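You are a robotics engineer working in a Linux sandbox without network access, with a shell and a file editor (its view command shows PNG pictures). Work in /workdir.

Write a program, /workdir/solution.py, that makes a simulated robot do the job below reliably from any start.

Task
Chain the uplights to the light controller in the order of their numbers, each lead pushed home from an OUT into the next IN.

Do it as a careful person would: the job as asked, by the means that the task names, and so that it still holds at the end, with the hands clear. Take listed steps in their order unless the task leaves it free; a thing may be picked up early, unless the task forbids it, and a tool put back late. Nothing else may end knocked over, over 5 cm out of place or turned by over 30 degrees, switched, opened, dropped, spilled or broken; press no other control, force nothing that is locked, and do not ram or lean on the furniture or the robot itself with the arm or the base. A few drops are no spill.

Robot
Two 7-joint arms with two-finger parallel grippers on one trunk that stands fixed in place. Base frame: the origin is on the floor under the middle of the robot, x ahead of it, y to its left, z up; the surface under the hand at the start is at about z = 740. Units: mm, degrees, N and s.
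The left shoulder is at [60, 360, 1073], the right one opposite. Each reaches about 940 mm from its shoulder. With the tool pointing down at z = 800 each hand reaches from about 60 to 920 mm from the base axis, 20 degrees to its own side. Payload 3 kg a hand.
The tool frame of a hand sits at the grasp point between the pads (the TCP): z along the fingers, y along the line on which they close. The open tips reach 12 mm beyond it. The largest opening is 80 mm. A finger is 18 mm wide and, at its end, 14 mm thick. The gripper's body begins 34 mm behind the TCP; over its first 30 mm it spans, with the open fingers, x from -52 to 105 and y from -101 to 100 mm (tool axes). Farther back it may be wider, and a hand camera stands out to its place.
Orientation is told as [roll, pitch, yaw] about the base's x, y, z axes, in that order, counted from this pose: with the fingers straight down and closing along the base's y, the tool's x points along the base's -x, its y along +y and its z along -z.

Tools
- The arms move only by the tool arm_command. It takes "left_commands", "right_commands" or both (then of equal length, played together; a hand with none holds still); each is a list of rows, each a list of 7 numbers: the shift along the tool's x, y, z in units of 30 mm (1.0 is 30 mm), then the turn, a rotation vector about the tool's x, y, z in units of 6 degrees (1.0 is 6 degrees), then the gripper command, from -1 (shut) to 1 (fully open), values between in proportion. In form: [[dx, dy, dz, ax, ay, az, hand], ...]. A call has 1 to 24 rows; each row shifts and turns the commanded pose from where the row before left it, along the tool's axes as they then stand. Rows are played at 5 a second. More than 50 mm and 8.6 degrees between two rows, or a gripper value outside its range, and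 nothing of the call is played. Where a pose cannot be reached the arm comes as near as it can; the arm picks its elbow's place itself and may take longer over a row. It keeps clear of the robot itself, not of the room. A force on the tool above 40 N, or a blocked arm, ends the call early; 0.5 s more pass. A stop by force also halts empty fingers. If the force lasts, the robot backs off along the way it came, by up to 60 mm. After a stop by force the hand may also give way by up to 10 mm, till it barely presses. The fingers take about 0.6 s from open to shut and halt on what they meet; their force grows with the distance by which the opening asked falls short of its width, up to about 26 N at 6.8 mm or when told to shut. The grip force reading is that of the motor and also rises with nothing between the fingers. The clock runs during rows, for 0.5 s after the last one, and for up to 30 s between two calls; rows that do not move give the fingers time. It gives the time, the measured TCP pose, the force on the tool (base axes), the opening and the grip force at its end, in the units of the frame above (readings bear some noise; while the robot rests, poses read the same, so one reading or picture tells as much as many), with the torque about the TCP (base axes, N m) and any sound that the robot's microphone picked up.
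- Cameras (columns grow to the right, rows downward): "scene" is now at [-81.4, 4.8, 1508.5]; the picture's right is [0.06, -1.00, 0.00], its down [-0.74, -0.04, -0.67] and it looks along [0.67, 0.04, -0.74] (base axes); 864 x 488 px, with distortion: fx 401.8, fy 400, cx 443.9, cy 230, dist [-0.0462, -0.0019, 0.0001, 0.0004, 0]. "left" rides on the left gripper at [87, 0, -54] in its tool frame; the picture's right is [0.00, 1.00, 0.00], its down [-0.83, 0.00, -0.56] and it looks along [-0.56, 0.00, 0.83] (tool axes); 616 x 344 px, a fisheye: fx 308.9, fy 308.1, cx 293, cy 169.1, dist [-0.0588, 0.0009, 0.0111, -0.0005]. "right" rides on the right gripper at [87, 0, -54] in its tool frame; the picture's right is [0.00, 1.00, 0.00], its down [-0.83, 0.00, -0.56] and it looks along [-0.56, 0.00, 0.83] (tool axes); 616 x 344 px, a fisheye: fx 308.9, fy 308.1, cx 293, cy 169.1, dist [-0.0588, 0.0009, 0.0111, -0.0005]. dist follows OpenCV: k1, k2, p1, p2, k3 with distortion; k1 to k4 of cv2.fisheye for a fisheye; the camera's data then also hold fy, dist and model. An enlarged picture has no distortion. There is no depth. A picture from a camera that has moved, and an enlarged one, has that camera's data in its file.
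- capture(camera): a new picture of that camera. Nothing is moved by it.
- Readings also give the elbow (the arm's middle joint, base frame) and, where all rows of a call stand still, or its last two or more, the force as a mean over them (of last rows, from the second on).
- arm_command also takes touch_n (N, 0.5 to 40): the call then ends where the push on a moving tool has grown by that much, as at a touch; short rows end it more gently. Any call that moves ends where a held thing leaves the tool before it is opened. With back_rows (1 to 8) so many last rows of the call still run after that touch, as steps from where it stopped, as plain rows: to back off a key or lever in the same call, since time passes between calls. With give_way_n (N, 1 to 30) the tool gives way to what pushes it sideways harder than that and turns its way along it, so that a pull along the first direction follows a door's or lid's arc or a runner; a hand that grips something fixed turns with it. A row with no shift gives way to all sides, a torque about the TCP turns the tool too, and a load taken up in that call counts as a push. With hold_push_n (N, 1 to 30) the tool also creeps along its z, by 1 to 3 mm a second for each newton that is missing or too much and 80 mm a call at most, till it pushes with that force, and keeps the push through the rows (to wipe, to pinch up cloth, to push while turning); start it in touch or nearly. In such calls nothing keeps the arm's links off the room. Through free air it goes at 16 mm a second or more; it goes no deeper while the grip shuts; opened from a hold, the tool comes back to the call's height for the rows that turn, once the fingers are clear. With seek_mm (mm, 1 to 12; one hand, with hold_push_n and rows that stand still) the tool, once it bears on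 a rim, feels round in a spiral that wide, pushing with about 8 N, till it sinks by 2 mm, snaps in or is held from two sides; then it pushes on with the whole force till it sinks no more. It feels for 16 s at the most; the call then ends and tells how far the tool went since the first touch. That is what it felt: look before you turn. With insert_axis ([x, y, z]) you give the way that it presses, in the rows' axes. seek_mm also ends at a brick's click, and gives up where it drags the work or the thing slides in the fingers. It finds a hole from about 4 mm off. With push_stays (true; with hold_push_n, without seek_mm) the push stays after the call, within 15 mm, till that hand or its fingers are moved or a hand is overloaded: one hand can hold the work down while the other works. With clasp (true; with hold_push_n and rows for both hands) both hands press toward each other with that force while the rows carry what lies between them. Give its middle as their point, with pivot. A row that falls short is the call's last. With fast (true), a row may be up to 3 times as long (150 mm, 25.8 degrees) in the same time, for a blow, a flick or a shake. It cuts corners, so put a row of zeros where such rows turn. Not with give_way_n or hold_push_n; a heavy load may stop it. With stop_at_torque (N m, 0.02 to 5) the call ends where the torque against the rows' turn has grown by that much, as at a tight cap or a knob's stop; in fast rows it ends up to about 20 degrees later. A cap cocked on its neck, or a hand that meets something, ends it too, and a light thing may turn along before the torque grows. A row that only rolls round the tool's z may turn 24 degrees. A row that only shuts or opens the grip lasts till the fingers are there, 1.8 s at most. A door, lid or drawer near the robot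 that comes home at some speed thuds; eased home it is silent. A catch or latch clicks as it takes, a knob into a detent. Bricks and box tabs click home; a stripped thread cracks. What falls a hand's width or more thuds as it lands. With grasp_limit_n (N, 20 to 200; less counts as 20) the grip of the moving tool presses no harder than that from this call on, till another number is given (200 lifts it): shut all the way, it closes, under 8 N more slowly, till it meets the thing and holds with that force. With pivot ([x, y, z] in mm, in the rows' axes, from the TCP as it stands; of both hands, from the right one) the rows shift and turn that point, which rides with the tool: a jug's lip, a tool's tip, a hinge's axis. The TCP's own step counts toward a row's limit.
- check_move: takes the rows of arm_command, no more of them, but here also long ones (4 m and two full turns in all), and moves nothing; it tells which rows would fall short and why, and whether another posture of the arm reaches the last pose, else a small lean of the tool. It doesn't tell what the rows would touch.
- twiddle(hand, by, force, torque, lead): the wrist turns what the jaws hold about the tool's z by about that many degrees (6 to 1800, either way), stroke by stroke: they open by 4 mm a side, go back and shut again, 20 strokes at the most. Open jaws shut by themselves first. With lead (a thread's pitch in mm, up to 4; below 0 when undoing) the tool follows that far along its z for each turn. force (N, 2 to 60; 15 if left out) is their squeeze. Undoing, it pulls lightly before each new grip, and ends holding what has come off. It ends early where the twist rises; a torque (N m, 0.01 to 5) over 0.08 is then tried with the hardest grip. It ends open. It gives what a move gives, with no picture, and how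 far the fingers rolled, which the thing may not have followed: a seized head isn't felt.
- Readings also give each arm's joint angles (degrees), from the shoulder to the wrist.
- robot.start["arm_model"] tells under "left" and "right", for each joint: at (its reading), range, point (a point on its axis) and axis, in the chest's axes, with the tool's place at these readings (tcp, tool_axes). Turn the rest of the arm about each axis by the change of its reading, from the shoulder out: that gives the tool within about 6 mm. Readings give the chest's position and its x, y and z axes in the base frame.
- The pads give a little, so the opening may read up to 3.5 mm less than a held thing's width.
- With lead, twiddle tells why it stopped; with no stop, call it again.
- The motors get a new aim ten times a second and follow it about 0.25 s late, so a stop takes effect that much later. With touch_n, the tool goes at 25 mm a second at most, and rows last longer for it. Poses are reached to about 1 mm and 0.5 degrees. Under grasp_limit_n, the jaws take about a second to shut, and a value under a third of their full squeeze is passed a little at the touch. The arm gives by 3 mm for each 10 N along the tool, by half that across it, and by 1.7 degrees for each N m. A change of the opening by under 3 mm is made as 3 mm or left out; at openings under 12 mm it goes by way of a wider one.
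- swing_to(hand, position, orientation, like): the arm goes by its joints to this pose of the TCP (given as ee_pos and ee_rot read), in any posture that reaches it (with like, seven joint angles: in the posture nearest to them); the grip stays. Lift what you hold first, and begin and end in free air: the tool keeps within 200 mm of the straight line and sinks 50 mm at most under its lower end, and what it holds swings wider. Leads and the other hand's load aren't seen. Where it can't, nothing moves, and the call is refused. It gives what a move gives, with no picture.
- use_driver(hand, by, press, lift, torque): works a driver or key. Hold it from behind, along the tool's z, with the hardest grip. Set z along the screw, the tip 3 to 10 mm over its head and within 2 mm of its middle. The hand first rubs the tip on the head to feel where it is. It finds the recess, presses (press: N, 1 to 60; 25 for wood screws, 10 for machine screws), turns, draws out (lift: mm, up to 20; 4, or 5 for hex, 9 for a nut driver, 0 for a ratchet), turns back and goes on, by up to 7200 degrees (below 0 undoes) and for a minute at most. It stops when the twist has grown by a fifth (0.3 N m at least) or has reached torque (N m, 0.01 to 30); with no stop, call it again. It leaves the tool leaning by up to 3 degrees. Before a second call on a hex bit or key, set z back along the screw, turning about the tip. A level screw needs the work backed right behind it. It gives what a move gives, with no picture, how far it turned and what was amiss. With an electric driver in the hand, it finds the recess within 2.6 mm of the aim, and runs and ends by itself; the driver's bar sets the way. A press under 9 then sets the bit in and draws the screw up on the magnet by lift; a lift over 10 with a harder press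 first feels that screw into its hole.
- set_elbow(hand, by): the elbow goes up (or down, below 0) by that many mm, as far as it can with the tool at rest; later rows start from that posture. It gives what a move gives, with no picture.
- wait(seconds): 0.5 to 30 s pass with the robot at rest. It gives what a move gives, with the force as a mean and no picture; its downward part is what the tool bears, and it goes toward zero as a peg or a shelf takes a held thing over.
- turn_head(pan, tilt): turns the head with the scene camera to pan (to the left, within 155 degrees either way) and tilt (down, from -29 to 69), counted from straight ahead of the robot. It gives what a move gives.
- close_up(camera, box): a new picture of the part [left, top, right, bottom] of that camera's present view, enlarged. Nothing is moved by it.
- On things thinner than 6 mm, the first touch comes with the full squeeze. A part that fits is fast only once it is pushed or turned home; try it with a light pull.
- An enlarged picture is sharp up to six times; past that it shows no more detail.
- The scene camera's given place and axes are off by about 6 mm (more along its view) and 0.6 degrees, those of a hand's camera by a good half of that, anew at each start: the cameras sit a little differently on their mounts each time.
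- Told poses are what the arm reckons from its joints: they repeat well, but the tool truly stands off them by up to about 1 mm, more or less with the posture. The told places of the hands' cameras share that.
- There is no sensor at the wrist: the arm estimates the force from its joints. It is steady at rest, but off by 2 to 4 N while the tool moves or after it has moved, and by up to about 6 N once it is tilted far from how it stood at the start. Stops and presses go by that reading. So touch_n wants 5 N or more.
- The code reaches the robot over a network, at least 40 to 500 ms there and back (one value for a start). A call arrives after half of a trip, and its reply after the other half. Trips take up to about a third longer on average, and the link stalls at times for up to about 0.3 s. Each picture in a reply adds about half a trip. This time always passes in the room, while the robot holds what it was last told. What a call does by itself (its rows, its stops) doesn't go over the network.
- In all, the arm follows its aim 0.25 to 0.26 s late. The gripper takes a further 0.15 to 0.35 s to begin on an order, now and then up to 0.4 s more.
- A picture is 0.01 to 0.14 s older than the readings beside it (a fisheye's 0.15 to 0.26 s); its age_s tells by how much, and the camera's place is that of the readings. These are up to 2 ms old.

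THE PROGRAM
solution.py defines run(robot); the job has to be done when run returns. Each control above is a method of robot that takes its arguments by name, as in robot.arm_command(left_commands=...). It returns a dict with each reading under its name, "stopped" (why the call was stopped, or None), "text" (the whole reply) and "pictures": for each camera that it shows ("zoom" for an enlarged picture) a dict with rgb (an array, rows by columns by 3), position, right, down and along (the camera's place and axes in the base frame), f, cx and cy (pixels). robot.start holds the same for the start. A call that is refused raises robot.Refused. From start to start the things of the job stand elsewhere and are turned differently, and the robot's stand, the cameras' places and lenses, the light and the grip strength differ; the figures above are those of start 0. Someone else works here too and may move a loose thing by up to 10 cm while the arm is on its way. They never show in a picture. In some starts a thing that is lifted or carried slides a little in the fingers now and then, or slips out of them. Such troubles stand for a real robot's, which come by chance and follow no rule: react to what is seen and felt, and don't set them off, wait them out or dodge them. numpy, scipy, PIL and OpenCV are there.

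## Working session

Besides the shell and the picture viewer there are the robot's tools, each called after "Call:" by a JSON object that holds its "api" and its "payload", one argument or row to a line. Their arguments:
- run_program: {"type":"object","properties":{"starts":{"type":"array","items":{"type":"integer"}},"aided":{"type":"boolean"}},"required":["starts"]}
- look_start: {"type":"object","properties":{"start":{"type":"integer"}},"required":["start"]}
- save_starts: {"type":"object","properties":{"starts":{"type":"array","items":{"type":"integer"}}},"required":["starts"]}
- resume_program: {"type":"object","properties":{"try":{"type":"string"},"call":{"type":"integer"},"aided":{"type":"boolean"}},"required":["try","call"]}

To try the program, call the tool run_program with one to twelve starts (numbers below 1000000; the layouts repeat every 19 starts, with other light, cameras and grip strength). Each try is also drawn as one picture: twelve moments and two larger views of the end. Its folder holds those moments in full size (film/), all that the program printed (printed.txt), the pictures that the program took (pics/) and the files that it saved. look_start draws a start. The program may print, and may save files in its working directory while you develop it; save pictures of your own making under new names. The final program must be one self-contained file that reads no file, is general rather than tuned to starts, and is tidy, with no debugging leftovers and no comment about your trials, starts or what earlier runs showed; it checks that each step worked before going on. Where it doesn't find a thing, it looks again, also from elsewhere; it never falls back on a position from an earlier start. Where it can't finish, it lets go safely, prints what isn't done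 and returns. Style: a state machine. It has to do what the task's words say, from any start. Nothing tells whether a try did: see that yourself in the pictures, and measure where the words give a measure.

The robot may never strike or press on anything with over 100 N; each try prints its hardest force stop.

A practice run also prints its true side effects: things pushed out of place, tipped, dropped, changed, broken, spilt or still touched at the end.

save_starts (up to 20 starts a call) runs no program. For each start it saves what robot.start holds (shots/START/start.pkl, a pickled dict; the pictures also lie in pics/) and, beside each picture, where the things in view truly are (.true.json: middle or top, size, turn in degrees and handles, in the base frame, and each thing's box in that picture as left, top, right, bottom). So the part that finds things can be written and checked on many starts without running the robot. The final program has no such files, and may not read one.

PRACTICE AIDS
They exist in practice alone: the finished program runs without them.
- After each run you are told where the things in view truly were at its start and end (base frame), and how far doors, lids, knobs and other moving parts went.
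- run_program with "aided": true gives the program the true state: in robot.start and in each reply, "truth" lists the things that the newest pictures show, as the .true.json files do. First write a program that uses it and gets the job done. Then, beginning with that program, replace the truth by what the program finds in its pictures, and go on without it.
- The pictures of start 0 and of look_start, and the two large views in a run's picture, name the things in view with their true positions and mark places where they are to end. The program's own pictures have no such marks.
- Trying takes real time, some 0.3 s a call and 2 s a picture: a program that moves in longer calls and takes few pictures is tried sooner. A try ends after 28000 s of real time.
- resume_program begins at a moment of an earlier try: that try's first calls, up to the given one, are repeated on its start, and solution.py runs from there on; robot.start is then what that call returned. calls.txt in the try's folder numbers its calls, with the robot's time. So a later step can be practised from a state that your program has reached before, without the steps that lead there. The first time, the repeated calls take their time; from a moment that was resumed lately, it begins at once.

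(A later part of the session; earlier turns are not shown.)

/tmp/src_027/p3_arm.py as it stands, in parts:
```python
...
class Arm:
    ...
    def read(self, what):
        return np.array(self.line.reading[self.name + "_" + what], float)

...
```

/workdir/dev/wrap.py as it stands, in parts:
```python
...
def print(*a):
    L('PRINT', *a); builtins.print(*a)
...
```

```bash
cd /workdir && cat src/p4_bench.py src/p5_grasp.py
```

```text
# ---------------------------------------------------------------- what is on the table
# A socket is told by its device's number (0 for the controller) and its port.

CHAIN = [((number, "OUT"), (number + 1, "IN")) for number in range(3)]
SOCKETS = [(number, port) for number in range(4) for port in PORTS["uplight" if number else "controller"]]


def numbered(view, devices):
    """The devices in the order of the chain, by the numbers on their labels."""
    uplights = [device for device in devices if device.kind == "uplight"]
    scores = [digit_scores(view, device) for device in uplights]
    ranked = sorted(((sum(score[number] for score, number in zip(scores, order)), order)
                     for order in itertools.permutations(DIGITS)), reverse=True)
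    if ranked[0][0] - ranked[1][0] < 0.1:
        raise Setback("the numbers on the uplights can't be read")
    for device, number in zip(uplights, ranked[0][1]):
        device.number = number
    return sorted(devices, key=lambda device: device.number)


def table_edge(view, devices):
    """A point of the table's front edge and the direction from it into the table."""
    middle = np.mean([device.origin for device in devices], axis=0)
    grid, choices = level_grid((-500.0, -120.0), (-300.0, 300.0), 0.0, 4.0), []
    for yaw in np.arange(-25.0, 26.0, 1.5):
        profile = np.median(view.flat(grid @ turn(UP, yaw).T + middle).max(axis=2), axis=1)
        rise = profile[2:] - profile[:-2]
        choices.append((rise.max(), yaw, grid[rise.argmax() + 1, 0, 0]))
    _, yaw, offset = max(choices)
    return middle + offset * heading(yaw), heading(yaw)


class Wall:
    """What stands beyond the table's right end."""

    def __init__(self, view, devices, edge):
        first = min(device.origin[1] for device in devices) - 130.0
        grid = level_grid((edge[0] + 30.0, edge[0] + 280.0), (first - 350.0, first), TABLE, 4.0)
        profile = np.median(view.flat(grid).max(axis=2), axis=0)
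        self.y = float(grid[0, (profile[2:] - profile[:-2]).argmax() + 1, 1])

    def distance(self, points):
        return points[..., 1] - self.y + 10.0


def plug_in(view, device, port):
    """The plug that sticks in a socket, if there is one."""
    local = level_grid((-90.0, 30.0), (-36.0, 36.1), 0.0, 1.0) + [0.0, PORTS[device.kind][port], SOCKET_HEIGHT]
    image = view.flat(device.world(local)) / view.tint
    rows = slice(90 - 44, 90 - 11)
    choices = []
    for colour in HUES:
        scores = cv2.filter2D(colourfulness(image, colour), -1, barrel_filter(0.0, 1.0))[rows, 32:41].max(axis=1)
        near_best = scores > scores.max() - 0.03
        choices.append((float(scores.max()), colour, float(local[rows, 0, 0][near_best].mean()) + BARREL / 2))
    score, colour, front = max(choices)
    if score < 0.45:
        return None
    rough = Plug(colour, device.socket(port) + (front - 4.0) * device.inward, device.inward, score)
    return fit_plug(view, rough, (4.0, 0.7, 0.7, 0.3, 0.3), (4.0, 2.0, 1.5))[0]


class Bench:
    """The devices, the plugs and the cords as the scene camera shows them."""

    def __init__(self, head, direction, area):
        self.look = functools.partial(head.look, direction)
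        wide = self.look(area)
        rough = [device for kind, count in (("controller", 1), ("uplight", 3))
                 for device in find_devices(wide, kind, count)]
        if len(rough) < 4:
            raise Setback("not all devices are in view")
        self.close = self.look(np.concatenate([corners(device.middle, 90.0) for device in rough]))
        located, shares = zip(*[locate_device(self.close, device, 8.0, True) for device in rough])
        if min(shares) < 0.3:
            raise Setback("not all devices can be made out")
        self.devices = numbered(self.close, located)
        self.edge, self.inward = table_edge(wide, self.devices)
        self.wall = Wall(wide, self.devices, self.edge)
        found = {(number, port): plug_in(self.close, self.devices[number], port) for number, port in SOCKETS}
        self.plugged = {socket: plug for socket, plug in found.items() if plug}
        origins = np.array([device.origin for device in self.devices])
        low, high = origins.min(axis=0) - [380.0, 350.0, 0.0], origins.max(axis=0) + [140.0, 350.0, 0.0]
        self.area = np.concatenate([corners((low + high) / 2, (high - low) / 2), origins + [140.0, 0.0, 180.0]])
        self.ground = Ground(wide, (low[0], high[0]), (low[1], high[1]), self.devices, 2.0)
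        self.cords, self.loose = self.ground.points(), {colour: [] for colour in HUES}
        self.add_plugs(self.ground)

    def add_plugs(self, ground):
        """Takes note of the loose plugs that a ground shows, as far as they are still missing."""
        for colour in HUES:
            for plug in ground.plugs(colour):
                known = any(other.distance(plug.middle) < 5.0 for other in self.loose[colour])
                if colour in self.missing and self.margin(plug.middle) > 0.0 and not known:
                    self.loose[colour].append(plug)

    @property
    def missing(self):
        """The colours of the leads of which a plug wasn't found."""
        return [colour for colour in HUES if len(self.loose[colour] + self.anchored(colour)) < 2]

    @property
    def obstacles(self):
        return self.devices + list(self.plugged.values()) + [self.wall]

    def anchored(self, colour):
        return [plug for plug in self.plugged.values() if plug.colour == colour]

    def margin(self, points):
        """How far points lie from the table's front edge."""
        return (points - self.edge) @ self.inward

    def seat(self, socket):
        """A plug as it would sit in the socket."""
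        device = self.devices[socket[0]]
        return Plug(None, device.socket(socket[1]), device.inward)

    def gap(self, socket):
        """By how much the plug in a socket stands out."""
        seat = self.seat(socket)
        return float((seat.front - self.plugged[socket].front) @ seat.axis)

    def behind(self, points):
        """The ground between these points and the devices."""
        return (points[:, None] + np.outer(np.arange(0.0, 280.0, 20.0), self.inward)).reshape(-1, 3)

    def lies_under(self, colour, other):
        """Whether a lead's cord passes under that of another, which then parts it in the picture."""
        plugs = [plug.middle for plug in self.loose[colour] + self.loose[other]]
        lower, upper = (cord[apart(cord, plugs) > 24.0] for cord in (self.cords[colour], self.cords[other]))
        gaps = apart(lower, upper)
        if gaps.min(initial=99.0) > 10.0:
            return False
        crossing = lower[gaps.argmin()]
        ground = Ground(self.look(corners(crossing, 50.0)), *[(at - 28.0, at + 28.0) for at in crossing[:2]], [], 0.8)
        return ground.pieces(colour) > ground.pieces(other)


# ---------------------------------------------------------------- where to take a plug and where to lay it

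SLACK_TETHER, TETHER, CORD_STEP = 310.0, 370.0, 8.0
FOOTPRINT = np.array([15.0, -25.0, -50.0])


class Grasp:
    """A way to take a plug at a point that lies so far along its lead, where that will then run toward yaw.

    With a proper grasp the plug can be pushed home; the others will do to lay it elsewhere.
    Jaws that come askew turn the plug as they shut, and a cord that is lifted straightens."""

    def __init__(self, plug, point, along, yaw, tilt, flip, cost):
        self.plug, self.point, self.yaw, self.tilt = plug, point, wrap(yaw + flip), tilt
        self.proper = along == GRIP_POINT
        self.cord_taken = max(-along - BARREL - BOOT, 0.0)
        self.thickness = 2 * (CORD_RADIUS if self.cord_taken else PIN_RADIUS if along > 0.0 else BARREL_RADIUS)
        skew = 0.0 if self.cord_taken else abs(wrap(yaw - plug.yaw))
        self.opening, self.cost = self.thickness + 11.0 + 0.3 * skew, cost + skew / 10.0 + flip / 360.0
        axes, height = hand_axes(self.yaw, tilt), np.interp(tilt, (0.0, TILT), (13.3, GRIP_HEIGHT))
        ahead = axes[:, 2] * (height - BARREL_RADIUS) / -axes[2, 2]
        self.pose = at_height((point - ahead, axes), TABLE + height)
        self.hold = Hold(Plug(plug.colour, point - along * heading(yaw), heading(yaw)), self.pose)

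    def turned_toward(self, direction):
        """The plug's axis when the hand has turned it as far toward a direction as it can."""
        held = self.hold.plug(self.pose).yaw
        yaw = np.clip(self.yaw + wrap(yaw_of(direction) - held), -MOST_YAW + 15.0, MOST_YAW - 15.0)
        return heading(held + yaw - self.yaw)

    def pose_at(self, spot):
        """The hand's pose that lays the plug at another spot."""
        axes = turn(UP, spot.yaw - self.hold.plug(self.pose).yaw) @ self.pose[1]
        return at_height((spot.front - axes @ self.hold.front, axes), self.pose[0][2] + 0.5)

    def shedding(self, clutter, longest):
        """Poses that draw the plug back and up, nose down, from under a cord that lies across it."""
        tip = self.plug.at(PIN)
        ahead, reach = heading(yaw_of(tip - self.point)), length(tip - self.point)
        along, across, _ = ((clutter - self.point) @ turn(UP, yaw_of(ahead))).T
        crossing = along[(along > 0.0) & (along < reach + 8.0) & (np.abs(across) < 11.0)]
        if len(crossing) < 4:
            return []
        slide, poses = min(reach - crossing.min() + 25.0, max(longest - 20.0, 10.0)), []
        for back, rise, dip in ((8.0, 3.0, 0.0), (slide, 14.0, 12.0), (slide + 20.0, 50.0, 28.0)):
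            nod = turn(np.cross(UP, ahead), min(dip, self.tilt + 15.0))
            poses.append((self.point + nod @ (self.pose[0] - self.point) - back * ahead + rise * UP, nod @ self.pose[1]))
        return poses

    def gap(self, points):
        """The distance from the way on which the fingers come down to the nearest of these points, below 0 within it."""
        along, across, up = ((points - self.point) @ turn(UP, self.yaw)).T
        behind = 0.16 * self.tilt
        along = along + behind + np.maximum(up, 0.0) * np.tan(np.radians(self.tilt))
        beyond = np.array([np.abs(along) - 10.0 - behind, np.abs(across) - self.opening / 2 - 14.0])
        return float((np.hypot(*np.maximum(beyond, 0.0)) + np.minimum(beyond.max(axis=0), 0.0)).min(initial=99.0))

    def cost_among(self, clutter):
        """Fingers that would brush another cord are a last resort, and only to lay the plug elsewhere."""
        gap = self.gap(clutter)
        if gap > 0.5:
            return self.cost - 0.3 * min(gap, 4.0)
        return np.inf if self.proper else self.cost + 12.0 - 2.0 * gap


def cord_from(plug, points):
    """The first part of a plug's cord, traced through the points of its colour, also under other cords."""
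    path, direction = [plug.tail], plug.axis * [-1.0, -1.0, 0.0]
    for _ in range(16):
        offsets = (points - path[-1]) * [1.0, 1.0, 0.0]
        distance = np.linalg.norm(offsets, axis=1)
        onward = (distance > 6.0) & (distance < 55.0) & (offsets @ direction > 0.8 * distance)
        if onward.sum() < 4:
            break
        direction = unit(offsets[onward & (distance < np.sort(distance[onward])[3] + 9.0)].mean(axis=0))
        path.append(path[-1] + CORD_STEP * direction)


def grasps_of(plug, cord):
    """The proper grasps of a plug, and the others: on its barrel, its pin or its cord."""
    proper = [Grasp(plug, plug.at(GRIP_POINT), GRIP_POINT, plug.yaw + skew, TILT, 0.0, 0.0) for skew in (0.0, -10.0, 10.0, -20.0, 20.0)]
    places = [(plug.at(along), along, plug.yaw + skew, cost)
              for along, cost in ((-22.0, 4.0), (-10.0, 4.5)) for skew in (0.0, -15.0, 15.0, -30.0, 30.0)]
    places += [(plug.at(16.0), 16.0, plug.yaw, 7.0)]
    places += [(cord[i], -BARREL - BOOT - CORD_STEP * i, yaw_of(cord[i - 1] - cord[i + 1]), 7.0 + 0.3 * i) for i in range(1, len(cord) - 1)]
    return proper + [Grasp(plug, *place, tilt, flip, cost) for *place, cost in places for flip in (0.0, 180.0) for tilt in (0.0, TILT)]


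def clutter_round(plug, cord, ground, bench):
    """The coloured points on a ground that belong neither to this plug nor to the traced part of its cord."""
    points = ground.points()
    own = points[plug.colour]
    points[plug.colour] = own[(plug.distance(own) > 7.0) & (apart(own, cord) > 9.0)]
    return np.concatenate([ground.raised(part, bench.anchored(colour)) for colour, part in points.items()])


def best_grasp(grasps, arm, obstacles, clutter, failed):
    """The cheapest grasp that the arm reaches and that has room, if there is one. Poses that failed are left out."""
    for cost, grasp in sorted(((grasp.cost_among(clutter), grasp) for grasp in grasps), key=lambda choice: choice[0]):
        if (cost < np.inf and arm.reaches(grasp.pose) and not any(alike(grasp.pose, pose, 4.0, 5.0) for pose in failed)
                and clearance(grasp.pose, grasp.opening, obstacles) > 5.0):
            return grasp
    return None


def free_spot(bench, grasp, anchors, side, zone, misfit):
    """A grasped plug as it would lie best: near its place, on bare table, off a zone, within its cord's reach of the anchors.

    The first anchor is the lead's other plug; well to one side of it, the cord lies in an open bow.
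    misfit tells what else speaks against a spot."""
    plug, inward = grasp.plug, unit(np.mean([device.inward for device in bench.devices], axis=0))
    fronts = level_grid((-300.0, 301.0), (-330.0, 331.0), TABLE + BARREL_RADIUS, 15.0).reshape(-1, 3) + plug.front * [1.0, 1.0, 0.0]
    axis = grasp.turned_toward(inward)
    cords = {colour: bench.ground.raised(points[::3], bench.anchored(colour)) for colour, points in bench.cords.items()}
    cords[plug.colour] = cords[plug.colour][apart(cords[plug.colour], anchors[0]) < 110.0]
    costs = np.linalg.norm(fronts - plug.front, axis=1) / 100.0 + np.maximum(120.0 - bench.margin(fronts), 0.0) / 10.0
    others = [other.middle for plugs in bench.loose.values() for other in plugs if length(other.middle - plug.middle) > 20.0]
    for points, room, stretch in ((np.concatenate(list(cords.values())), 50.0, FOOTPRINT), (zone, 60.0, FOOTPRINT), (others, 50.0, (-90.0, -130.0))):
        costs += np.maximum(room - np.min([apart(fronts + along * axis, points) for along in stretch], axis=0), 0.0) ** 2 / 200.0
    costs += np.maximum(70.0 - np.min([thing.distance(fronts) for thing in bench.obstacles], axis=0), 0.0) / 10.0
    costs += np.maximum(140.0 - side * (fronts - anchors[0]) @ np.cross(UP, inward), 0.0) / 25.0
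    held = fronts - (BARREL + BOOT + grasp.cord_taken) * axis
    for anchor in anchors:
        costs += np.maximum(apart(held, anchor) + grasp.cord_taken - SLACK_TETHER, 0.0) ** 2 / 400.0
    least, best = 60.0, None
    for index in np.argsort(costs):
        if costs[index] >= least:
            break
        spot = Plug(plug.colour, fronts[index], axis)
        cost = costs[index] + misfit(spot)
        if cost < least:
            least, best = cost, spot
    if best is None:
        raise Setback("there is no room for the %s plug" % plug.colour)
    return best
```

```bash
cd /workdir && cat src/p6_plan.py
```

```text
# ---------------------------------------------------------------- what to do next

NEAREST_TO_FACE = 24.7
IN_THE_WAY, MOST_CLEARINGS = 30.0, 2
CRAMPED, ROOMY = 4.5, 7.0
NUDGE_TILT, FINGER_LEAD, FEET_RADIUS, MOST_NUDGED = 45.0, 15.0, 75.0, 45.0


class Errand:
    """What is to be done with one plug: pushed into a socket or, when shifting, laid where that can be done.

    The anchors are points that the plug's cord has to reach; the zone is ground on which it mustn't be laid."""

    def __init__(self, bench, plug, socket, anchors=(), zone=(), shifting=False):
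        self.bench, self.plug, self.socket = bench, plug, socket
        self.anchors, self.zone, self.shifting = anchors, zone, shifting
        self.arms = self.arm = self.postures = self.grasp = self.lifting = self.lowering = None
        self.hold = self.unloaded = None
        self.roll, self.twist, self.mark, self.misses, self.inside = 0.0, 0.0, 0.0, 0, False

    @property
    def device(self):
        return self.bench.devices[self.socket[0]]

    @property
    def seat(self):
        return self.bench.seat(self.socket)

    @property
    def thickness(self):
        return self.grasp.thickness if self.grasp else 2 * BARREL_RADIUS

    @property
    def depth(self):
        """How far the held plug's pin is in the socket."""
        return PIN + float((self.hold.plug(self.arm.pose).front - self.seat.front) @ self.seat.axis)

    @property
    def room_ahead(self):
        """How much farther the hand may go before its body comes too near the device's face."""
        return float((self.seat.front - self.arm.pose[0]) @ self.seat.axis) - NEAREST_TO_FACE

    def inserted(self, depth, twist=0.0):
        """The hand's pose that has the pin so deep in the socket. The socket levels the plug as it enters."""
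        along = np.interp(depth, (4.0, 12.0), (PIN, GRIP_POINT))
        return self.hold.pose(self.seat.at(depth - PIN), self.seat.yaw, self.roll + twist, along)

    def aiming(self, hold):
        """The pose from which the hand's camera sees the socket, and the plug against a plain face."""
        number, port = self.socket
        across, height = (np.sign(PORTS["uplight"][port]) * 45.0, 112.0) if number else (25.0, 72.0)
        poses = [hold.pose(self.device.world([-back, across, height]), self.device.yaw) for back in (85.0, 105.0, 130.0, 160.0)]
        return next((pose for pose in poses if clearance(pose, 15.0, self.bench.obstacles, hold) > 15.0), poses[-1])

    def choose_roll(self):
        own = (self.device, self.bench.plugged.get(self.socket))
        others = [thing for thing in self.bench.obstacles if thing not in own]
        self.roll, self.twist, self.mark = roll_and_twist(self.hold or proper_hold(None), self.seat, others)

    def ease(self, arm, *places):
        """How much reach the arm has to spare in holding the plug properly at these places."""
        return min(arm.spare_reach(proper_hold(None).pose(place.front, place.yaw)) for place in places)

    def pushing(self):
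        """The poses that the hand passes from above the table to where the plug is home."""
        hold = proper_hold(None)
        return [self.aiming(hold)] + [hold.pose(self.seat.front, self.seat.yaw, self.roll + side * self.twist) for side in (-1, 1)]

    def choose_arm(self, arms):
        """Chooses the arm and its posture. If neither arm can do it all, the plug has to be shifted first."""
        self.arms, choices = arms, []
        self.choose_roll()
        pose = proper_hold(None).pose(self.plug.front, self.plug.yaw)
        taking = [] if self.socket in self.bench.plugged else [at_height(pose, ABOVE_ALL), pose, at_height(pose, CARRY_HEIGHT)]
        for arm in sorted(arms, key=lambda arm: -self.ease(arm, self.plug, self.seat)):
            if not self.shifting and self.ease(arm, self.plug, self.seat) > SPARE_REACH:
                path = [arm.overview(self.plug)] + taking + self.pushing()
                choices.append((*arm.linkage.best_postures(path, arm.angles), arm))
                if choices[-1][0] > GOOD_ROOM:
                    break
        room, self.postures, self.arm = max(choices, key=lambda choice: choice[0], default=(-99.0, None, None))
        if room < 0.0:
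            self.shifting, self.arm = True, max(arms, key=lambda arm: self.ease(arm, self.plug))
            self.postures = self.arm.linkage.best_postures([self.arm.overview(self.plug)] * 2, self.arm.angles)[1]

    def choose_grasp(self, cord, clutter, failed):
        """Chooses the grasp, the way to lift the plug, and where and how to lay it if it isn't pushed in."""
        obstacles = self.bench.obstacles
        self.grasp = grasp = best_grasp(grasps_of(self.plug, cord), self.arm, obstacles, clutter, failed)
        if grasp is None:
            raise Setback("the %s plug can't be taken" % self.plug.colour)
        self.shifting = self.shifting or not grasp.proper
        shedding, height = grasp.shedding(clutter, self.slack_behind()), self.carry_height()
        if shedding and path_clearance([grasp.pose] + shedding, self.thickness, obstacles) > 4.0:
            self.lifting = shedding + [at_height((shedding[-1][0], grasp.pose[1]), height)]
        else:
            self.lifting = way_up(grasp.pose, height, self.thickness, obstacles, grasp.hold)
        side = np.sign((self.seat if self.bench.anchored(self.plug.colour) else self.plug).tail[1] - self.anchors[0][1])
        spot = free_spot(self.bench, grasp, self.anchors, side, self.zone, self.misfit) if self.shifting else self.plug
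        place = grasp.pose_at(spot)
        near, top = way_up(place, height, self.thickness, obstacles, grasp.hold)
        self.lowering = [shifted(top, 0.8 * grasp.cord_taken * spot.axis), near, place]

    def carry_height(self):
        """High enough for a plug that hangs from the fingers by its cord, as far as the rest of the cord allows."""
        taken, anchor = self.grasp.cord_taken, self.anchors[0]
        spare = (TETHER - taken) ** 2 - length((self.grasp.point - anchor)[:2]) ** 2
        return float(np.clip(anchor[2] + np.sqrt(max(spare, 0.0)), CARRY_HEIGHT, CARRY_HEIGHT + 1.2 * taken))

    def slack_behind(self):
        """How far the grasped point can be drawn back before the cord comes taut."""
        slides = np.arange(0.0, 200.0, 10.0)
        taut = apart(self.grasp.point - np.outer(slides, self.plug.axis), self.anchors[0]) > TETHER - self.grasp.cord_taken
        return float(slides[taut].min(initial=200.0))

    def misfit(self, spot):
        """What speaks against laying the plug at a spot, and against taking it from there to its socket."""
        pose = self.grasp.pose_at(spot)
        if not self.arm.reaches(pose):
            return np.inf
        laying, taking = (clearance(shifted(near, 10.0 * UP), 30.0, self.bench.obstacles)
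                          for near in (pose, proper_hold(None).pose(spot.front, spot.yaw)))
        stranded = max(self.ease(arm, spot, self.seat) for arm in self.arms) < 2 * SPARE_REACH
        return np.inf if laying < 12.0 else 12.0 * stranded + max(22.0 - min(laying, taking), 0.0) / 2.0

    def way(self):
        """The poses that the hand will pass once the grasp is chosen."""
        end = self.lowering if self.shifting else self.pushing()
        return [at_height(self.grasp.pose, ABOVE_ALL), self.grasp.pose] + self.lifting + end


def cord_between(start, end):
    """The curve in which the cord between two plugs hangs."""
    share = np.linspace(0.0, 1.0, 40)[:, None]
    for reach in np.arange(20.0, 400.0, 5.0):
        knots = start.tail, 3 * (start.tail - reach * start.axis), 3 * (end.tail - reach * end.axis), end.tail
        curve = sum(share ** i * (1.0 - share) ** (3 - i) * knot for i, knot in enumerate(knots))
        if np.linalg.norm(np.diff(curve, axis=0), axis=1).sum() > CORD:
            break
    return curve


def lead_colours(bench):
    """For each link the colour of its lead: the one that is begun, else the handiest."""
    def cost(colour, link):
        begun = {bench.plugged[socket].colour for socket in link if socket in bench.plugged}
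        offset = sum(plug.front[1] for plug in bench.loose[colour] + bench.anchored(colour)) - sum(bench.seat(socket).front[1] for socket in link)
        return offset ** 2 + 1e9 * len(begun - {colour})

    return min(itertools.permutations(HUES), key=lambda order: sum(map(cost, order, CHAIN)))


class Plan:
    """Chooses the next errand. The links are closed in the order of the chain.

    A plug must not get under the cord of an earlier link, or the leads would tangle. So a plug that
    lies where such a cord will hang is put away first: into its own socket, or aside."""

    def __init__(self, bench, clearings):
        self.bench, self.clearings, self.colours = bench, clearings, lead_colours(bench)
        self.now = next(index for index in range(len(CHAIN)) if self.loose(index))
        self.zones = [self.loops_before(index) for index in range(len(CHAIN))]

    def loose(self, index):
        return self.bench.loose[self.colours[index]]

    def loops_before(self, index):
        curves = [cord_between(*map(self.bench.seat, link)) for link in CHAIN[:index]]
        return self.bench.behind(np.reshape(curves, (-1, 3)))

    def in_the_way(self, index):
        """That loose plug of a link's lead which is nearest to the link's zone, if it is too near."""
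        gaps = [apart(plug.at(FOOTPRINT), self.zones[index]).min() for plug in self.loose(index)]
        if min(gaps, default=IN_THE_WAY) < IN_THE_WAY and self.clearings[index] < MOST_CLEARINGS:
            return self.loose(index)[int(np.argmin(gaps))]
        return None

    def pairs(self, index):
        """The loose plugs of a link's lead, each with the open socket on its side."""
        sockets = [socket for socket in CHAIN[index] if socket not in self.bench.plugged]
        return list(zip(sorted(self.loose(index), key=lambda plug: plug.front[1]),
                        sorted(sockets, key=lambda socket: self.bench.seat(socket).front[1])))

    def partner(self, plug):
        return next(other for other in self.bench.loose[plug.colour] + self.bench.anchored(plug.colour) if other is not plug)

    def aside(self, index, plug):
        self.clearings[index] += 1
        socket = next(socket for other, socket in self.pairs(index) if other is plug)
        return Errand(self.bench, plug, socket, [self.partner(plug).tail], self.zones[index], True)

    def into(self, index, plug, socket):
        """The errand that puts a plug into a socket, or first brings the lead's other plug near enough."""
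        partner, seat = self.partner(plug), self.bench.seat(socket)
        if len(self.loose(index)) == 2 and length(partner.tail - seat.tail) > TETHER:
            other = next(other for other in CHAIN[index] if other != socket)
            return Errand(self.bench, partner, other, [plug.tail, seat.tail], self.zones[index], True)
        return Errand(self.bench, plug, socket, [partner.tail], self.zones[index], False)

    def early(self, index):
        """Of a link's plugs and sockets, the pair whose socket is the nearer to those of the first link."""
        middle = np.mean([self.bench.seat(socket).front for socket in CHAIN[0]], axis=0)
        return min(self.pairs(index), key=lambda pair: length(self.bench.seat(pair[1]).front - middle))

    def first(self, index):
        """The plug and the socket to go on with: the other plug is to stay in its cord's reach, and clear of that cord."""
        def cost(pair):
            plug, socket = pair
            partner, seat = self.partner(plug), self.bench.seat(socket)
            other = self.bench.seat(next(other for other in CHAIN[index] if other != socket))
            beside = np.sign(other.front[1] - seat.front[1]) * ((partner.middle - seat.front) @ seat.frame[:, 1])
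            return (max(length(partner.tail - seat.tail) - TETHER, 0.0) / 2.0 + max(60.0 - beside, 0.0) / 30.0
                    + 2.0 * (pair not in pairs) + 0.1 * (socket[1] == "IN"))

        pairs = self.pairs(index)
        return min(((plug, socket) for plug, _ in pairs for _, socket in pairs), key=cost)

    def errand(self):
        bench, now = self.bench, self.now
        under = now < 2 and bench.lies_under(self.colours[2], self.colours[1])
        if now < 2 and not under:
            self.zones[2] = np.concatenate([self.zones[2], bench.behind(bench.cords[self.colours[1]][::12])])
        for index in (1, 2) if under else (2, 1):
            plug = self.in_the_way(index) if index > now else None
            if plug is None:
                continue
            if len(self.loose(index)) < 2 or (index == 2 and not under):
                return self.aside(index, plug)
            plug, socket = self.early(index)
            self.zones[now] = np.concatenate([self.zones[now], cord_between(bench.seat(socket), self.partner(plug))])
            covered = self.in_the_way(now) if now == 0 else None
            return self.aside(now, covered) if covered else self.into(index, plug, socket)
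        return self.into(now, *self.first(now))


def room_at(socket, devices):
    """The mark for the hand's room at a socket, with the other plugs in their sockets."""
    seats = {other: Plug(None, devices[other[0]].socket(other[1]), devices[other[0]].inward) for link in CHAIN for other in link}
    things = [seat for other, seat in seats.items() if other not in (socket, (socket[0], "OUT"))]
    things += [device for device in devices if device.number != socket[0]]
    near = [thing for thing in things if thing.distance(seats[socket].tail) < 150.0]
    return roll_and_twist(proper_hold(None), seats[socket], near)[2]


class Nudge:
    """A short push on an uplight's face with the shut fingers, and what it is expected to do."""

    def __init__(self, device, offset, slant, distance):
        self.before, self.device = device, device
        self.start = device.world([0.0, offset, SOCKET_HEIGHT + 2.0])
        self.shift = distance * heading(device.yaw + slant)
        for share in np.arange(10) / 10.0:
            lever = (self.start + share * self.shift - self.device.middle) * [1.0, 1.0, 0.0]
            spin = np.degrees(np.cross(lever, self.shift / 10.0)[2] / (FEET_RADIUS ** 2 + lever @ lever))
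            swing = self.device.origin - self.start - share * self.shift
            self.device = self.device.moved([*(self.shift / 10.0 + turn(UP, spin) @ swing - swing), spin])
        self.moved = max(length(self.device.middle - device.middle), 1.7 * abs(self.device.yaw - device.yaw))
        self.arm = self.postures = self.path = None

    def poses(self, roll):
        """Before the face, at the face, at the end of the push, and drawn back from there."""
        return [(point - (FINGER_LEAD + back) * device.inward, hand_axes(device.yaw, NUDGE_TILT, roll)) for point, device, back in (
            (self.start, self.before, 12.0), (self.start, self.before, 0.0),
            (self.start + self.shift, self.device, 0.0), (self.start + self.shift, self.device, 20.0))]

    def find_way(self, bench, arms):
        """Whether an arm can do it; if so, its way is kept."""
        others = [thing for thing in bench.obstacles if thing is not self.before]
        if any(other.distance(self.device.case).min() < 3.0 for other in bench.devices if other is not self.before):
            return False
        poses = max((self.poses(roll) for roll in (0.0, -20.0, 20.0)), key=lambda path: min(path_clearance(path, 0.0, others), 9.0))
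        self.arm = max(arms, key=lambda arm: arm.spare_reach(poses[2]))
        if path_clearance(poses, 0.0, others) < 4.0 or not self.arm.reaches(poses[2]):
            return False
        down = way_up(poses[0], ABOVE_ALL, 0.0, bench.obstacles)[::-1]
        self.path = [at_height((down[0][0], hand_axes(self.before.yaw)), SWING_HEIGHT)] + down + poses
        room, self.postures = self.arm.linkage.best_postures(self.path, self.arm.angles)
        return room > 0.0


def best_nudge(bench, socket, arms, nudged):
    """The least nudge of an uplight that makes room for the hand at a socket without taking it from the others."""
    seat = bench.seat(socket)
    others = [other for link in CHAIN for other in link if other != socket and other not in bench.plugged]

    def devices_after(nudge):
        return [nudge.device if device is nudge.before else device for device in bench.devices]

    nudges = [Nudge(device, offset, slant, distance) for device in bench.devices[1:] if device.distance(seat.tail) < 130.0
              for offset, slant in ((0.0, 0.0), (-45.0, 0.0), (45.0, 0.0), (-45.0, -20.0), (45.0, 20.0)) for distance in (15.0, 28.0, 42.0)]
    rated = [(min(room_at(socket, devices_after(nudge)), ROOMY), nudge) for nudge in nudges
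             if nudge.moved + nudged[nudge.before.number] < MOST_NUDGED]
    present = room_at(socket, bench.devices)
    for room, nudge in sorted(rated, key=lambda choice: 0.03 * choice[1].moved - choice[0]):
        if room > present + 1.5 and nudge.find_way(bench, arms) and all(
                room_at(other, devices_after(nudge)) > min(room_at(other, bench.devices) - 0.5, room - 2.0) for other in others):
            return nudge
    return None
```

```bash
cd /workdir && cat src/p7_job.py
```

```text
# ---------------------------------------------------------------- the job

HEAD_DIRECTIONS = [(0.0, 45.0), (14.0, 51.0), (-14.0, 51.0), (0.0, 38.0)]
PITCH_DOUBTS = (0.0, 2.2, -2.2, -4.4)
MOST_SETBACKS, MOST_ERRANDS = 14, 40


class Job:
    """A state machine: each state is a method that returns the next one."""

    def __init__(self, robot):
        self.line = Line(robot)
        self.head = Head(self.line)
        self.arms = [Arm(self.line, name) for name in HANDS]
        self.bench, self.errand, self.nudge, self.calibrated = None, None, None, False
        self.snapped, self.pushed, self.blocked, self.cramped, self.failed = set(), [], [], [], []
        self.setbacks, self.errands, self.clearings, self.nudged = 0, 0, [0] * len(CHAIN), [0.0] * (len(CHAIN) + 1)

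    def run(self):
        state = self.survey
        while state:
            try:
                state = state()
            except (Setback, self.line.robot.Refused) as trouble:
                print("Setback in %s: %s" % (state.__name__, trouble))
                state = self.recover if self.setbacks < 2 * MOST_SETBACKS else self.report

    def is_home(self, socket):
        """Home is a plug that sits close and was heard to snap, or that went no farther at a second push."""
        if socket not in self.bench.plugged:
            return False
        gap = self.bench.gap(socket)
        return gap < 5.0 if socket in self.snapped else gap < 2.5 and self.pushed.count(socket) > 1

    def survey(self):
        """Takes the arms out of the way and sees how things stand."""
        for arm in self.arms:
            arm.park()
        if self.setbacks > MOST_SETBACKS:
            return self.report
        self.bench = Bench(self.head, HEAD_DIRECTIONS[self.setbacks % len(HEAD_DIRECTIONS)], self.bench and self.bench.area)
        self.arms[HANDS.index("right")].keep_off(self.bench.wall)
        self.snapped &= set(self.bench.plugged)
        self.pushed = [socket for socket in self.pushed if socket in self.bench.plugged]
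        return self.plan if self.calibrated else self.calibrate

    def calibrate(self):
        """Each hand looks at an uplight from several sides, which tells how all cameras sit."""
        seen, measured = [], []
        for arm in self.arms:
            device = max(self.bench.devices[1:], key=lambda device: SIDE[arm.name] * device.origin[1])
            seen.append(device)
            views = []
            for yaw, rise in np.array(((-15.0, 55.0), (40.0, 55.0), (40.0, 32.0), (-15.0, 32.0))) * [SIDE[arm.name], 1.0]:
                target = device.world([30.0, 0.0, 110.0])
                sight = turn(UP, device.yaw / 2 + yaw) @ turn([0, 1, 0], rise)[:, 0]
                arm.travel(looking(target - 270.0 * sight, device.yaw / 2 + yaw, 90.0 - rise - CAMERA_LEAN))
                views.append(arm.look(corners(target, 75.0 if views else 110.0)))
                device = find_again(views[0], seen[-1])
            mount, device, share = calibrate_hand(views, device)
            if share < 0.7:
                raise Setback("the %s camera's pictures don't agree" % arm.name)
            arm.mount = mount
            measured.append(device)
            arm.park()
        mount, share = calibrate_head(self.bench.close, seen, measured)
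        if share < 0.4:
            raise Setback("the scene camera doesn't agree with the hands")
        self.head.mount, self.calibrated = mount, True
        return self.survey

    def plan(self):
        """Chooses the next errand and the arm for it."""
        bench = self.bench
        open_sockets = [socket for link in CHAIN for socket in link if not self.is_home(socket)]
        self.errands += 1
        if not open_sockets or self.errands > MOST_ERRANDS:
            return self.report
        if bench.missing:
            return self.search
        for socket in open_sockets:
            trouble = self.blocked.count(socket)
            if self.cramped.count(socket) < 2 + trouble and room_at(socket, bench.devices) < CRAMPED + trouble:
                self.cramped.append(socket)
                self.nudge = best_nudge(bench, socket, self.arms, self.nudged)
                if self.nudge:
                    return self.make_room
        short = [socket for socket in open_sockets if socket in bench.plugged]
        errand = Errand(bench, bench.plugged[short[0]], short[0]) if short else Plan(bench, self.clearings).errand()
        errand.choose_arm(self.arms)
        self.errand = errand
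        return self.take_again if short else self.inspect

    def search(self):
        """Looks with the hands' cameras for plugs that the scene camera doesn't show."""
        bench = self.bench
        for arm in self.arms:
            device = max(bench.devices, key=lambda device: SIDE[arm.name] * device.origin[1])
            middle = device.world([-90.0, -SIDE[arm.name] * 70.0, 0.0])
            pose = arm.overview(Plug(None, middle, bench.inward))
            arm.swing(pose, arm.linkage.best_postures([pose] * 2, arm.angles)[1])
            bench.add_plugs(Ground(arm.look(), *[(at - 330.0, at + 330.0) for at in middle[:2]], bench.devices, 2.0))
            arm.park()
            if not bench.missing:
                return self.plan
        raise Setback("a %s plug isn't in view" % bench.missing[0])

    def make_room(self):
        """Pushes an uplight back a little, so that the hand can get at a socket."""
        nudge, arm = self.nudge, self.nudge.arm
        high, *down, touch, end, off = nudge.path
        arm.swing(high, nudge.postures)
        arm.asked = 0.0
        arm.move(*down[:2])
        arm.move(*down[2:], step=8.0, touch_n=12.0)
        self.nudged[nudge.device.number] += nudge.moved
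        arm.follow([touch, end], 3.0, touch_n=30.0)
        arm.follow([shifted(arm.pose, off[0] - end[0])], 10.0)
        self.bench.devices[nudge.device.number] = nudge.device
        return self.let_go

    def inspect(self):
        """Looks at the plug from above and chooses how to take it."""
        errand, bench = self.errand, self.bench
        arm, colour, middle = errand.arm, errand.plug.colour, errand.plug.middle
        arm.swing(arm.overview(errand.plug), errand.postures)
        view = arm.look(corners(errand.plug.tail, [115.0, 115.0, 0.0]))
        ground = Ground(view, *[(at - 150.0, at + 150.0) for at in middle[:2]], bench.devices, 1.5)
        found = [plug for plug in ground.plugs(colour) if length(plug.middle - middle) < 30.0]
        if not found:
            raise Setback("the %s plug isn't where it was" % colour)
        errand.plug = fit_plug(view, found[0], (3.0, 3.0, 0.1, 0.1, 5.0), (3.0, 1.5))[0]
        cord = cord_from(errand.plug, ground.points()[colour])
        errand.choose_grasp(cord, clutter_round(errand.plug, cord, ground, bench), self.failed)
        arm.prepare(errand.way())
        return self.take

    def holds(self):
        return -3.0 < self.errand.arm.opening - self.errand.thickness < 1.2

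    def close_on(self, pose, opening, name):
        """Brings the fingers down round a plug and shuts them."""
        arm = self.errand.arm
        near, top = way_up(pose, ABOVE_ALL, opening, self.bench.obstacles)
        arm.asked = opening
        arm.move(top, near)
        arm.settle(drawn_back(pose, 18.0))
        if arm.feel_to(pose, 4.0) > 3.0:
            raise Setback("the fingers met something above the %s plug" % name)
        arm.grip(0.0)
        if not self.holds():
            raise Setback("the fingers missed the %s plug" % name)

    def take(self):
        """Takes the plug and lifts it."""
        errand = self.errand
        arm, grasp = errand.arm, errand.grasp
        self.failed.append(grasp.pose)
        self.close_on(grasp.pose, grasp.opening, errand.plug.colour)
        errand.hold = grasp.hold
        arm.move(*errand.lifting, step=20.0)
        if not self.holds():
            raise Setback("the %s plug slipped out" % errand.plug.colour)
        self.failed.pop()
        return self.lay_down if errand.shifting else self.aim

    def lay_down(self):
        """Lays the plug where it can be taken well, or back where it was."""
        errand, obstacles = self.errand, self.bench.obstacles
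        arm, hold, errand.hold = errand.arm, errand.hold, None
        top, near, place = errand.lowering
        arm.move(*route(arm.pose, top, errand.thickness, obstacles, hold), near, step=20.0)
        arm.feel_to(place, 4.0)
        return self.let_go

    def aim(self):
        """Measures the socket and the plug in one picture, in front of the device's plain face."""
        errand, bench = self.errand, self.bench
        arm, device = errand.arm, errand.device
        arm.move(*route(arm.pose, errand.aiming(errand.hold), errand.thickness, bench.obstacles, errand.hold), step=20.0)
        expected = errand.hold.plug(arm.pose)
        view = arm.look(np.concatenate([corners(expected.middle, 20.0), corners(errand.seat.front, 25.0),
                                        device_edges(device, False)[:, 0]]))
        if not self.holds():
            raise Setback("the %s plug slipped out" % errand.plug.colour)
        located, share = locate_device(view, device, 8.0, False)
        if share < 0.4:
            raise Setback("%s isn't where it was" % device)
        bench.devices[device.number] = located
        plug, share = fit_held(view, expected)
        if share < 0.5 or abs(plug.axis[2]) > 0.17:
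            raise Setback("the %s plug sits badly in the fingers" % plug.colour)
        errand.hold = Hold(plug, arm.pose)
        return self.enter

    def enter(self):
        """Brings the pin into the socket, up to where it begins to resist.

        The plug's pitch is hard to see from behind, so a pin that misses is tried higher and lower."""
        errand, arm = self.errand, self.errand.arm
        errand.choose_roll()
        back = min(errand.depth, -45.0)
        paths = [[arm.pose, shifted(errand.inserted(back - more), rise * UP), errand.inserted(-15.0)]
                 for more in (0.0, 30.0, 60.0) for rise in (25.0, 10.0)]
        path = clearest(paths, errand.thickness, self.bench.obstacles, errand.hold)
        self.blocked.append(errand.socket)
        arm.move(*path[1:], step=15.0, **({"touch_n": 12.0} if errand.mark < ROOMY else {}))
        self.blocked.pop()
        plug, pose = errand.hold.plug(arm.pose), arm.pose
        for pitch in PITCH_DOUBTS:
            errand.hold = Hold(plug.moved([0.0, 0.0, 0.0, pitch, 0.0]), pose)
            arm.settle(errand.inserted(-4.0))
            errand.unloaded = arm.read("ft_force")
            self.line.sounds.clear()
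            arm.follow([errand.inserted(depth) for depth in (4.0, 12.0, 14.0)], 2.0, touch_n=8.0)
            if errand.depth > 4.0:
                return self.push
            arm.follow([errand.inserted(-4.0)], 5.0)
        errand.hold = Hold(plug, pose)
        arm.move(*path[:0:-1], step=15.0)
        errand.misses += 1
        if errand.misses > 1:
            raise Setback("the pin misses the socket")
        return self.aim

    def push(self):
        """Feeds the plug in till it snaps, twisting it to and fro so that the device needn't take a hard push."""
        errand, arm = self.errand, self.errand.arm
        twists = errand.twist * np.array([0.0, 0.5, 1.0, 0.5, 0.0, -0.5, -1.0, -0.5, 0.0])
        sent, allowed = errand.depth, 10.0
        errand.inside = True
        self.pushed.append(errand.socket)
        while errand.room_ahead > 0.3 and allowed < 22.0:
            before = errand.depth
            force = float((errand.unloaded - arm.read("ft_force")) @ errand.seat.axis)
            feed = float(np.clip(1.0 + 0.35 * (allowed - force), 0.2, min(3.0, errand.room_ahead)))
            stopped = arm.trace([errand.inserted(sent + feed * i / 8, twist) for i, twist in enumerate(twists)])
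            if self.line.heard("snap"):
                self.snapped.add(errand.socket)
            if stopped or errand.socket in self.snapped:
                break
            sent += feed
            allowed += 1.0 if errand.depth - before < 0.5 else 0.0
        return self.let_go

    def take_again(self):
        """Takes hold of a plug that sticks in its socket but isn't home."""
        errand, arm = self.errand, self.errand.arm
        self.snapped.discard(errand.socket)
        if self.pushed.count(errand.socket) > 3:
            return self.report
        arm.swing(arm.overview(errand.plug), errand.postures)
        view = arm.look(np.concatenate([corners(errand.plug.middle, 35.0), device_edges(errand.device, False)[:, 0]]))
        located, share = locate_device(view, errand.device, 6.0, False)
        errand.plug = plug_in(view, located, errand.socket[1])
        if share < 0.4 or errand.plug is None:
            raise Setback("%s isn't where it was" % located)
        self.bench.devices[located.number] = located
        errand.hold, errand.inside = proper_hold(errand.plug.colour), True
        errand.choose_roll()
        pose = errand.hold.pose(errand.plug.front, located.yaw, errand.roll)
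        self.close_on(pose, errand.thickness + 10.0, errand.plug.colour)
        self.line.sounds.clear()
        errand.unloaded = arm.read("ft_force")
        return self.push

    def let_go(self):
        """Opens the fingers and takes the hands up and away."""
        self.errand = None
        for arm in self.arms:
            if arm.asked == 0.0:
                arm.grip(max(arm.opening, 2 * BARREL_RADIUS) + 9.0)
            if arm.pose[0][2] < ABOVE_ALL - 10.0:
                arm.follow(way_up(arm.pose, ABOVE_ALL, arm.opening, self.bench.obstacles), 20.0)
        return self.survey

    def recover(self):
        """After a setback: frees the hand, and looks at everything anew from another direction."""
        self.setbacks += 1
        errand = self.errand
        return self.lay_down if errand and errand.hold and not errand.inside and self.holds() else self.let_go

    def report(self):
        for link in CHAIN:
            for number, port in link:
                if self.bench is None or not self.is_home((number, port)):
                    print("Not done: no plug is home in the %s of %s." % (port, "uplight %d" % number if number else "the controller"))


def run(robot):
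    Job(robot).run()
```

```bash
cd /workdir && cat src/p*.py > /tmp/all.py && python3 - <<'EOF'
import ast,re,collections
src=open('/tmp/all.py').read()
t=ast.parse(src)
loads=collections.Counter(); attrs=collections.Counter(); stores=collections.Counter(); astores=collections.Counter(); defs=[]
for n in ast.walk(t):
    if isinstance(n,ast.Name):
        (loads if isinstance(n.ctx,ast.Load) else stores)[n.id]+=1
    elif isinstance(n,ast.Attribute):
        (attrs if isinstance(n.ctx,ast.Load) else astores)[n.attr]+=1
    elif isinstance(n,(ast.FunctionDef,ast.ClassDef)):
        defs.append(n.name)
    elif isinstance(n,(ast.Import,ast.ImportFrom)):
        defs+= [a.asname or a.name for a in n.names]
print('unused defs',[d for d in defs if not loads[d] and not attrs[d] and not d.startswith('__')])
print('unused names',[d for d in stores if not loads[d]])
print('unused attrs',[d for d in astores if not attrs[d]])
# per-function unused locals and args
for f in ast.walk(t):
    if isinstance(f,ast.FunctionDef):
        l={n.id for n in ast.walk(f) if isinstance(n,ast.Name) and isinstance(n.ctx,ast.Load)}
        s={n.id for n in ast.walk(f) if isinstance(n,ast.Name) and not isinstance(n.ctx,ast.Load)}|{a.arg for a in f.args.args}
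        u=s-l-{'_','self'}
        if u: print(f.name,u)
print('long',sum(len(l)>120 for l in src.splitlines()), max(map(len,src.splitlines())))
EOF
grep -n "score" /tmp/all.py | grep -v "scores" | cut -c1-170; cat dev/wrap.py | head -120
```

```text
unused defs []
unused names ['_']
unused attrs []
long 42 149
130:    """Normalised correlations with templates of one size, indexed by their middle; flat regions score nothing."""
148:    def __init__(self, kind, origin, yaw, score=0.0):
149:        self.kind, self.origin, self.yaw, self.score = kind, np.array(origin, float), yaw, score
176:        other = Device(self.kind, self.origin + change[:3], self.yaw + change[3], self.score)
213:def face_score(view, uplight):
241:            choice.score = min(best[at], face_score(view, choice)) if kind == "uplight" else best[at] - 0.25
242:        found += [device for device in [max(choices, key=lambda choice: choice.score)] if device.score > 0.35]
244:    return sorted(found, key=lambda device: -device.score)[:count]
289:    def __init__(self, colour, front, axis, score=0.0):
290:        self.colour, self.front, self.axis, self.score = colour, np.array(front, float), axis, score
315:        return Plug(self.colour, self.at(-BARREL) + self.frame @ change[:3] + BARREL * axis, axis, self.score)
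1063:    score, colour, front = max(choices)
1064:    if score < 0.45:
1066:    rough = Plug(colour, device.socket(port) + (front - 4.0) * device.inward, device.inward, score)


# ======== dev wrapper (logging only) ========
import pickle, time, traceback, builtins
_log = open('log.txt', 'w'); _n = [0]; _calls = [0]; _truth = {}; _job = [None]; _quiet = [0]
def L(*a):
    _log.write(' '.join(np.array2string(x, precision=1, suppress_small=True, floatmode='fixed') if isinstance(x, np.ndarray) else '%.2f' % x if isinstance(x, (float, np.floating)) else str(x) for x in a) + '\n'); _log.flush()
def print(*a):
    L('PRINT', *a); builtins.print(*a)
def _near(name, p):
    c = [a for a in _truth.get('now', []) if a['name'] == name]
    if not c: return None
    return min(c, key=lambda a: np.linalg.norm(np.array(a['centre']) - p))
def _tdev(d):
    a = _near('uplight' if d.kind == 'uplight' else 'light controller', d.middle)
    if a is None or length((np.array(a['centre']) - d.middle)[:2]) > 60: return ''
    return 'err %s yaw %.1f' % (np.round((d.middle - a['centre'])[:2], 1), wrap(d.yaw - a['yaw'] - 90))
def _tplug(p):
    a = _near(p.colour + ' plug', p.at(-7))
    if a is None: return ''
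    return 'err %s yaw %.1f tilt %s' % (np.round((p.at(-7) - a['centre']) @ p.frame, 1), wrap(p.yaw - a['yaw'] - 90), a.get('tilt'))
class _Robot:
    def __init__(s, r): s.r, s.start, s.Refused = r, r.start, r.Refused; _truth['now'] = r.start.get('truth', [])
    def __getattr__(s, name):
        def call(**kw):
            _calls[0] += 1
            try: rep = getattr(s.r, name)(**kw)
            except s.Refused as e: L('   ! refused', name, e); raise
            if rep.get('truth'): _truth['now'] = rep['truth']
            if rep.get('stopped') or rep.get('heard'): L('   !', name, '#%d' % _calls[0], rep.get('stopped'), rep.get('heard'))
            return rep
        return call
_vi = View.__init__
def _view(s, picture, frame, mount):
    _vi(s, picture, frame, mount)
    if _job[0] and not any(picture is a.first_picture for a in _job[0].arms):
        _n[0] += 1; s.n = _n[0]
        pickle.dump(dict(picture=picture, frame=frame, mount=mount, truth=_truth.get('now')), open('v%d.pkl' % _n[0], 'wb'))
        cv2.imwrite('v%d.jpg' % _n[0], picture['rgb'][:, :, ::-1]); L('   view', _n[0])
View.__init__ = _view
def _wrap(name, tell):
    f = globals()[name]
    def g(*a, **k):
        r = f(*a, **k)
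        if not _quiet[0]: L('  ', name, *tell(r, *a))
        return r
    globals()[name] = g
_wrap('locate_device', lambda r, v, d, *a: (r[0].kind, r[0].origin, r[0].yaw, 'share', r[1], 'moved', r[0].origin - d.origin, r[0].yaw - d.yaw, 'score', d.score, _tdev(r[0])))
_wrap('calibrate_hand', lambda r, *a: (np.round(r[0], 2).tolist(), r[1].origin, r[1].yaw, r[2], _tdev(r[1])))
_wrap('calibrate_head', lambda r, *a: (np.round(r[0], 2).tolist(), r[1]))
_wrap('fit_plug', lambda r, v, p, *a: ('(held)', r[1]) if len(a) > 2 else (r[0].front, r[0].yaw, 'share', r[1], 'moved', (r[0].front - p.front) @ p.frame, 'pitch', float(np.degrees(np.arcsin(r[0].axis[2]))), 'dyaw', r[0].yaw - p.yaw, _tplug(r[0]), '| prior', _tplug(p)))
_wrap('roll_and_twist', lambda r, h, s, o: (*r, 'clear', min(clearance(h.pose(s.front, s.yaw, r[0] + t), 14.4, o) for t in (-r[1], r[1]))))
_wrap('best_grasp', lambda r, g, a, o, c, f: (r.point, r.yaw, r.tilt, r.thickness, 'cost', r.cost, 'PROPER' if r.proper else 'skew %d' % wrap(r.yaw - r.plug.yaw), 'gap', r.gap(c), 'clear', clearance(r.pose, r.opening, o)) if r else (None, [(a.reaches(x.pose), round(x.gap(c)), round(clearance(x.pose, x.opening, o))) for x in g[:5]]))
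_wrap('fit_held', lambda r, v, p: (r[0].front, 'share', r[1], 'moved', (r[0].front - p.front) @ p.frame, 'pitch', float(np.degrees(np.arcsin(r[0].axis[2]))), _tplug(r[0])))
_wrap('free_spot', lambda r, *a: (r.front, r.yaw))
_bi = Bench.__init__
def _bench(s, *a):
    _quiet[0] = 1
    try: _bi(s, *a)
    finally: _quiet[0] = 0
    L('   devices', *['%d:%s %.1f (%s)' % (d.number, np.round(d.origin[:2]).astype(int).tolist(), d.yaw, _tdev(d)) for d in s.devices])
    L('   edge', s.edge, 'wall', s.wall.y, 'plugged', [(k, p.colour, round(p.score, 2), round(s.gap(k), 1)) for k, p in s.plugged.items()])
    for c in s.loose:
        for p in s.loose[c]: L('   loose', c, p.front, p.yaw, p.score, _tplug(p))
Bench.__init__ = _bench
_tr = Arm.trace
def _trace(s, poses, **o):
    r = _tr(s, poses, **o); j = _job[0]; e = j.errand
    if j.state in ('push', 'enter') and e.unloaded is not None and e.hold and e.depth > -8:
        seat = e.seat; p = e.hold.plug(s.pose)
        L('     #%d d' % _calls[0], e.depth, 'off', ((p.at(GRIP_POINT) - seat.front) @ seat.frame)[1:], 'F', (e.unloaded - s.read('ft_force')) @ seat.frame, *(('op', s.opening) if abs(s.opening - 13.8) > .25 else ()), _tplug(p), '|', _tdev(e.device))
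    return r
Arm.trace = _trace
_bp = Linkage.best_postures
def _post(s, path, present):
    t = time.process_time(); r = _bp(s, path, present); L('   posture', 'L' if s.shoulder[1] > 0 else 'R', r[0], len(r[1]), 'cpu', time.process_time() - t); return r
Linkage.best_postures = _post
_sw = Arm.swing
def _swing(s, pose, angles):
    t = s.line.reading['clock']; _sw(s, pose, angles); L('   swing', s.name, pose[0], 'J', s.angles.round().astype(int).tolist(), 'off', [int(np.abs(s.angles - a).max()) for a in angles], 'dt', s.line.reading['clock'] - t)
Arm.swing = _swing
_cg = Errand.choose_grasp
def _choose(s, *a):
    _cg(s, *a); L('   shifting', s.shifting, 'lifting', len(s.lifting), 'place', s.lowering[-1][0], 'top', s.lowering[0][0])
Errand.choose_grasp = _choose
_lu = Bench.lies_under
def _under(s, a, b):
    r = _lu(s, a, b); L('   under', r) if r else 0; return r
Bench.lies_under = _under
_pe = Plan.errand
def _errand(s):
    e = _pe(s); L('   errand', e.plug.colour, e.plug.front[:2], e.plug.yaw, e.socket, 'aside' if e.shifting else '', [[int(apart(p.at(FOOTPRINT), s.zones[i]).min()) for p in s.loose(i)] for i in range(3)]); return e
Plan.errand = _errand
_bn = best_nudge
def best_nudge(bench, socket, arms, nudged):
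    _quiet[0] = 1; t = time.process_time()
    try: r = _bn(bench, socket, arms, nudged)
    finally: _quiet[0] = 0
    L('   nudge for', socket, *((r.before.number, r.start, r.shift, 'moved', r.moved, 'to', r.device.origin, r.device.yaw, r.arm.name) if r else (None,)), 'cpu', time.process_time() - t); return r
_ra = room_at
def room_at(*a):
    q = _quiet[0]; _quiet[0] = 1
    try: return _ra(*a)
    finally: _quiet[0] = q
MOST_SETBACKS = 4
def _state(name):
    f = getattr(Job, name)
    def g(s):
        _job[0] = s; s.state = name; e = s.errand
        L('==', name, '#%d' % _calls[0], 't', float(s.line.reading['clock']), *((e.arm.name, e.socket, e.plug.colour, 'J', e.arm.angles.round().astype(int).tolist(), 'op', e.arm.opening) if e and e.arm else ()))
        if name == 'survey': pickle.dump(dict(mounts=[a.mount for a in s.arms], head=s.head.mount, snapped=s.snapped, pushed=s.pushed), open('state%d.pkl' % _calls[0], 'wb'))
        return f(s)
    g.__name__ = name; setattr(Job, name, g)
for _name in [k for k in ('survey search make_room calibrate plan inspect take lay_down aim enter push take_again let_go recover report withdraw pull_out relocate put_back fetch').split() if hasattr(Job, k)]: _state(_name)
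def run(robot):
    t = time.time()
    try: Job(_Robot(robot)).run()
    except Exception: L(traceback.format_exc()); raise
    L('real', time.time() - t)
```

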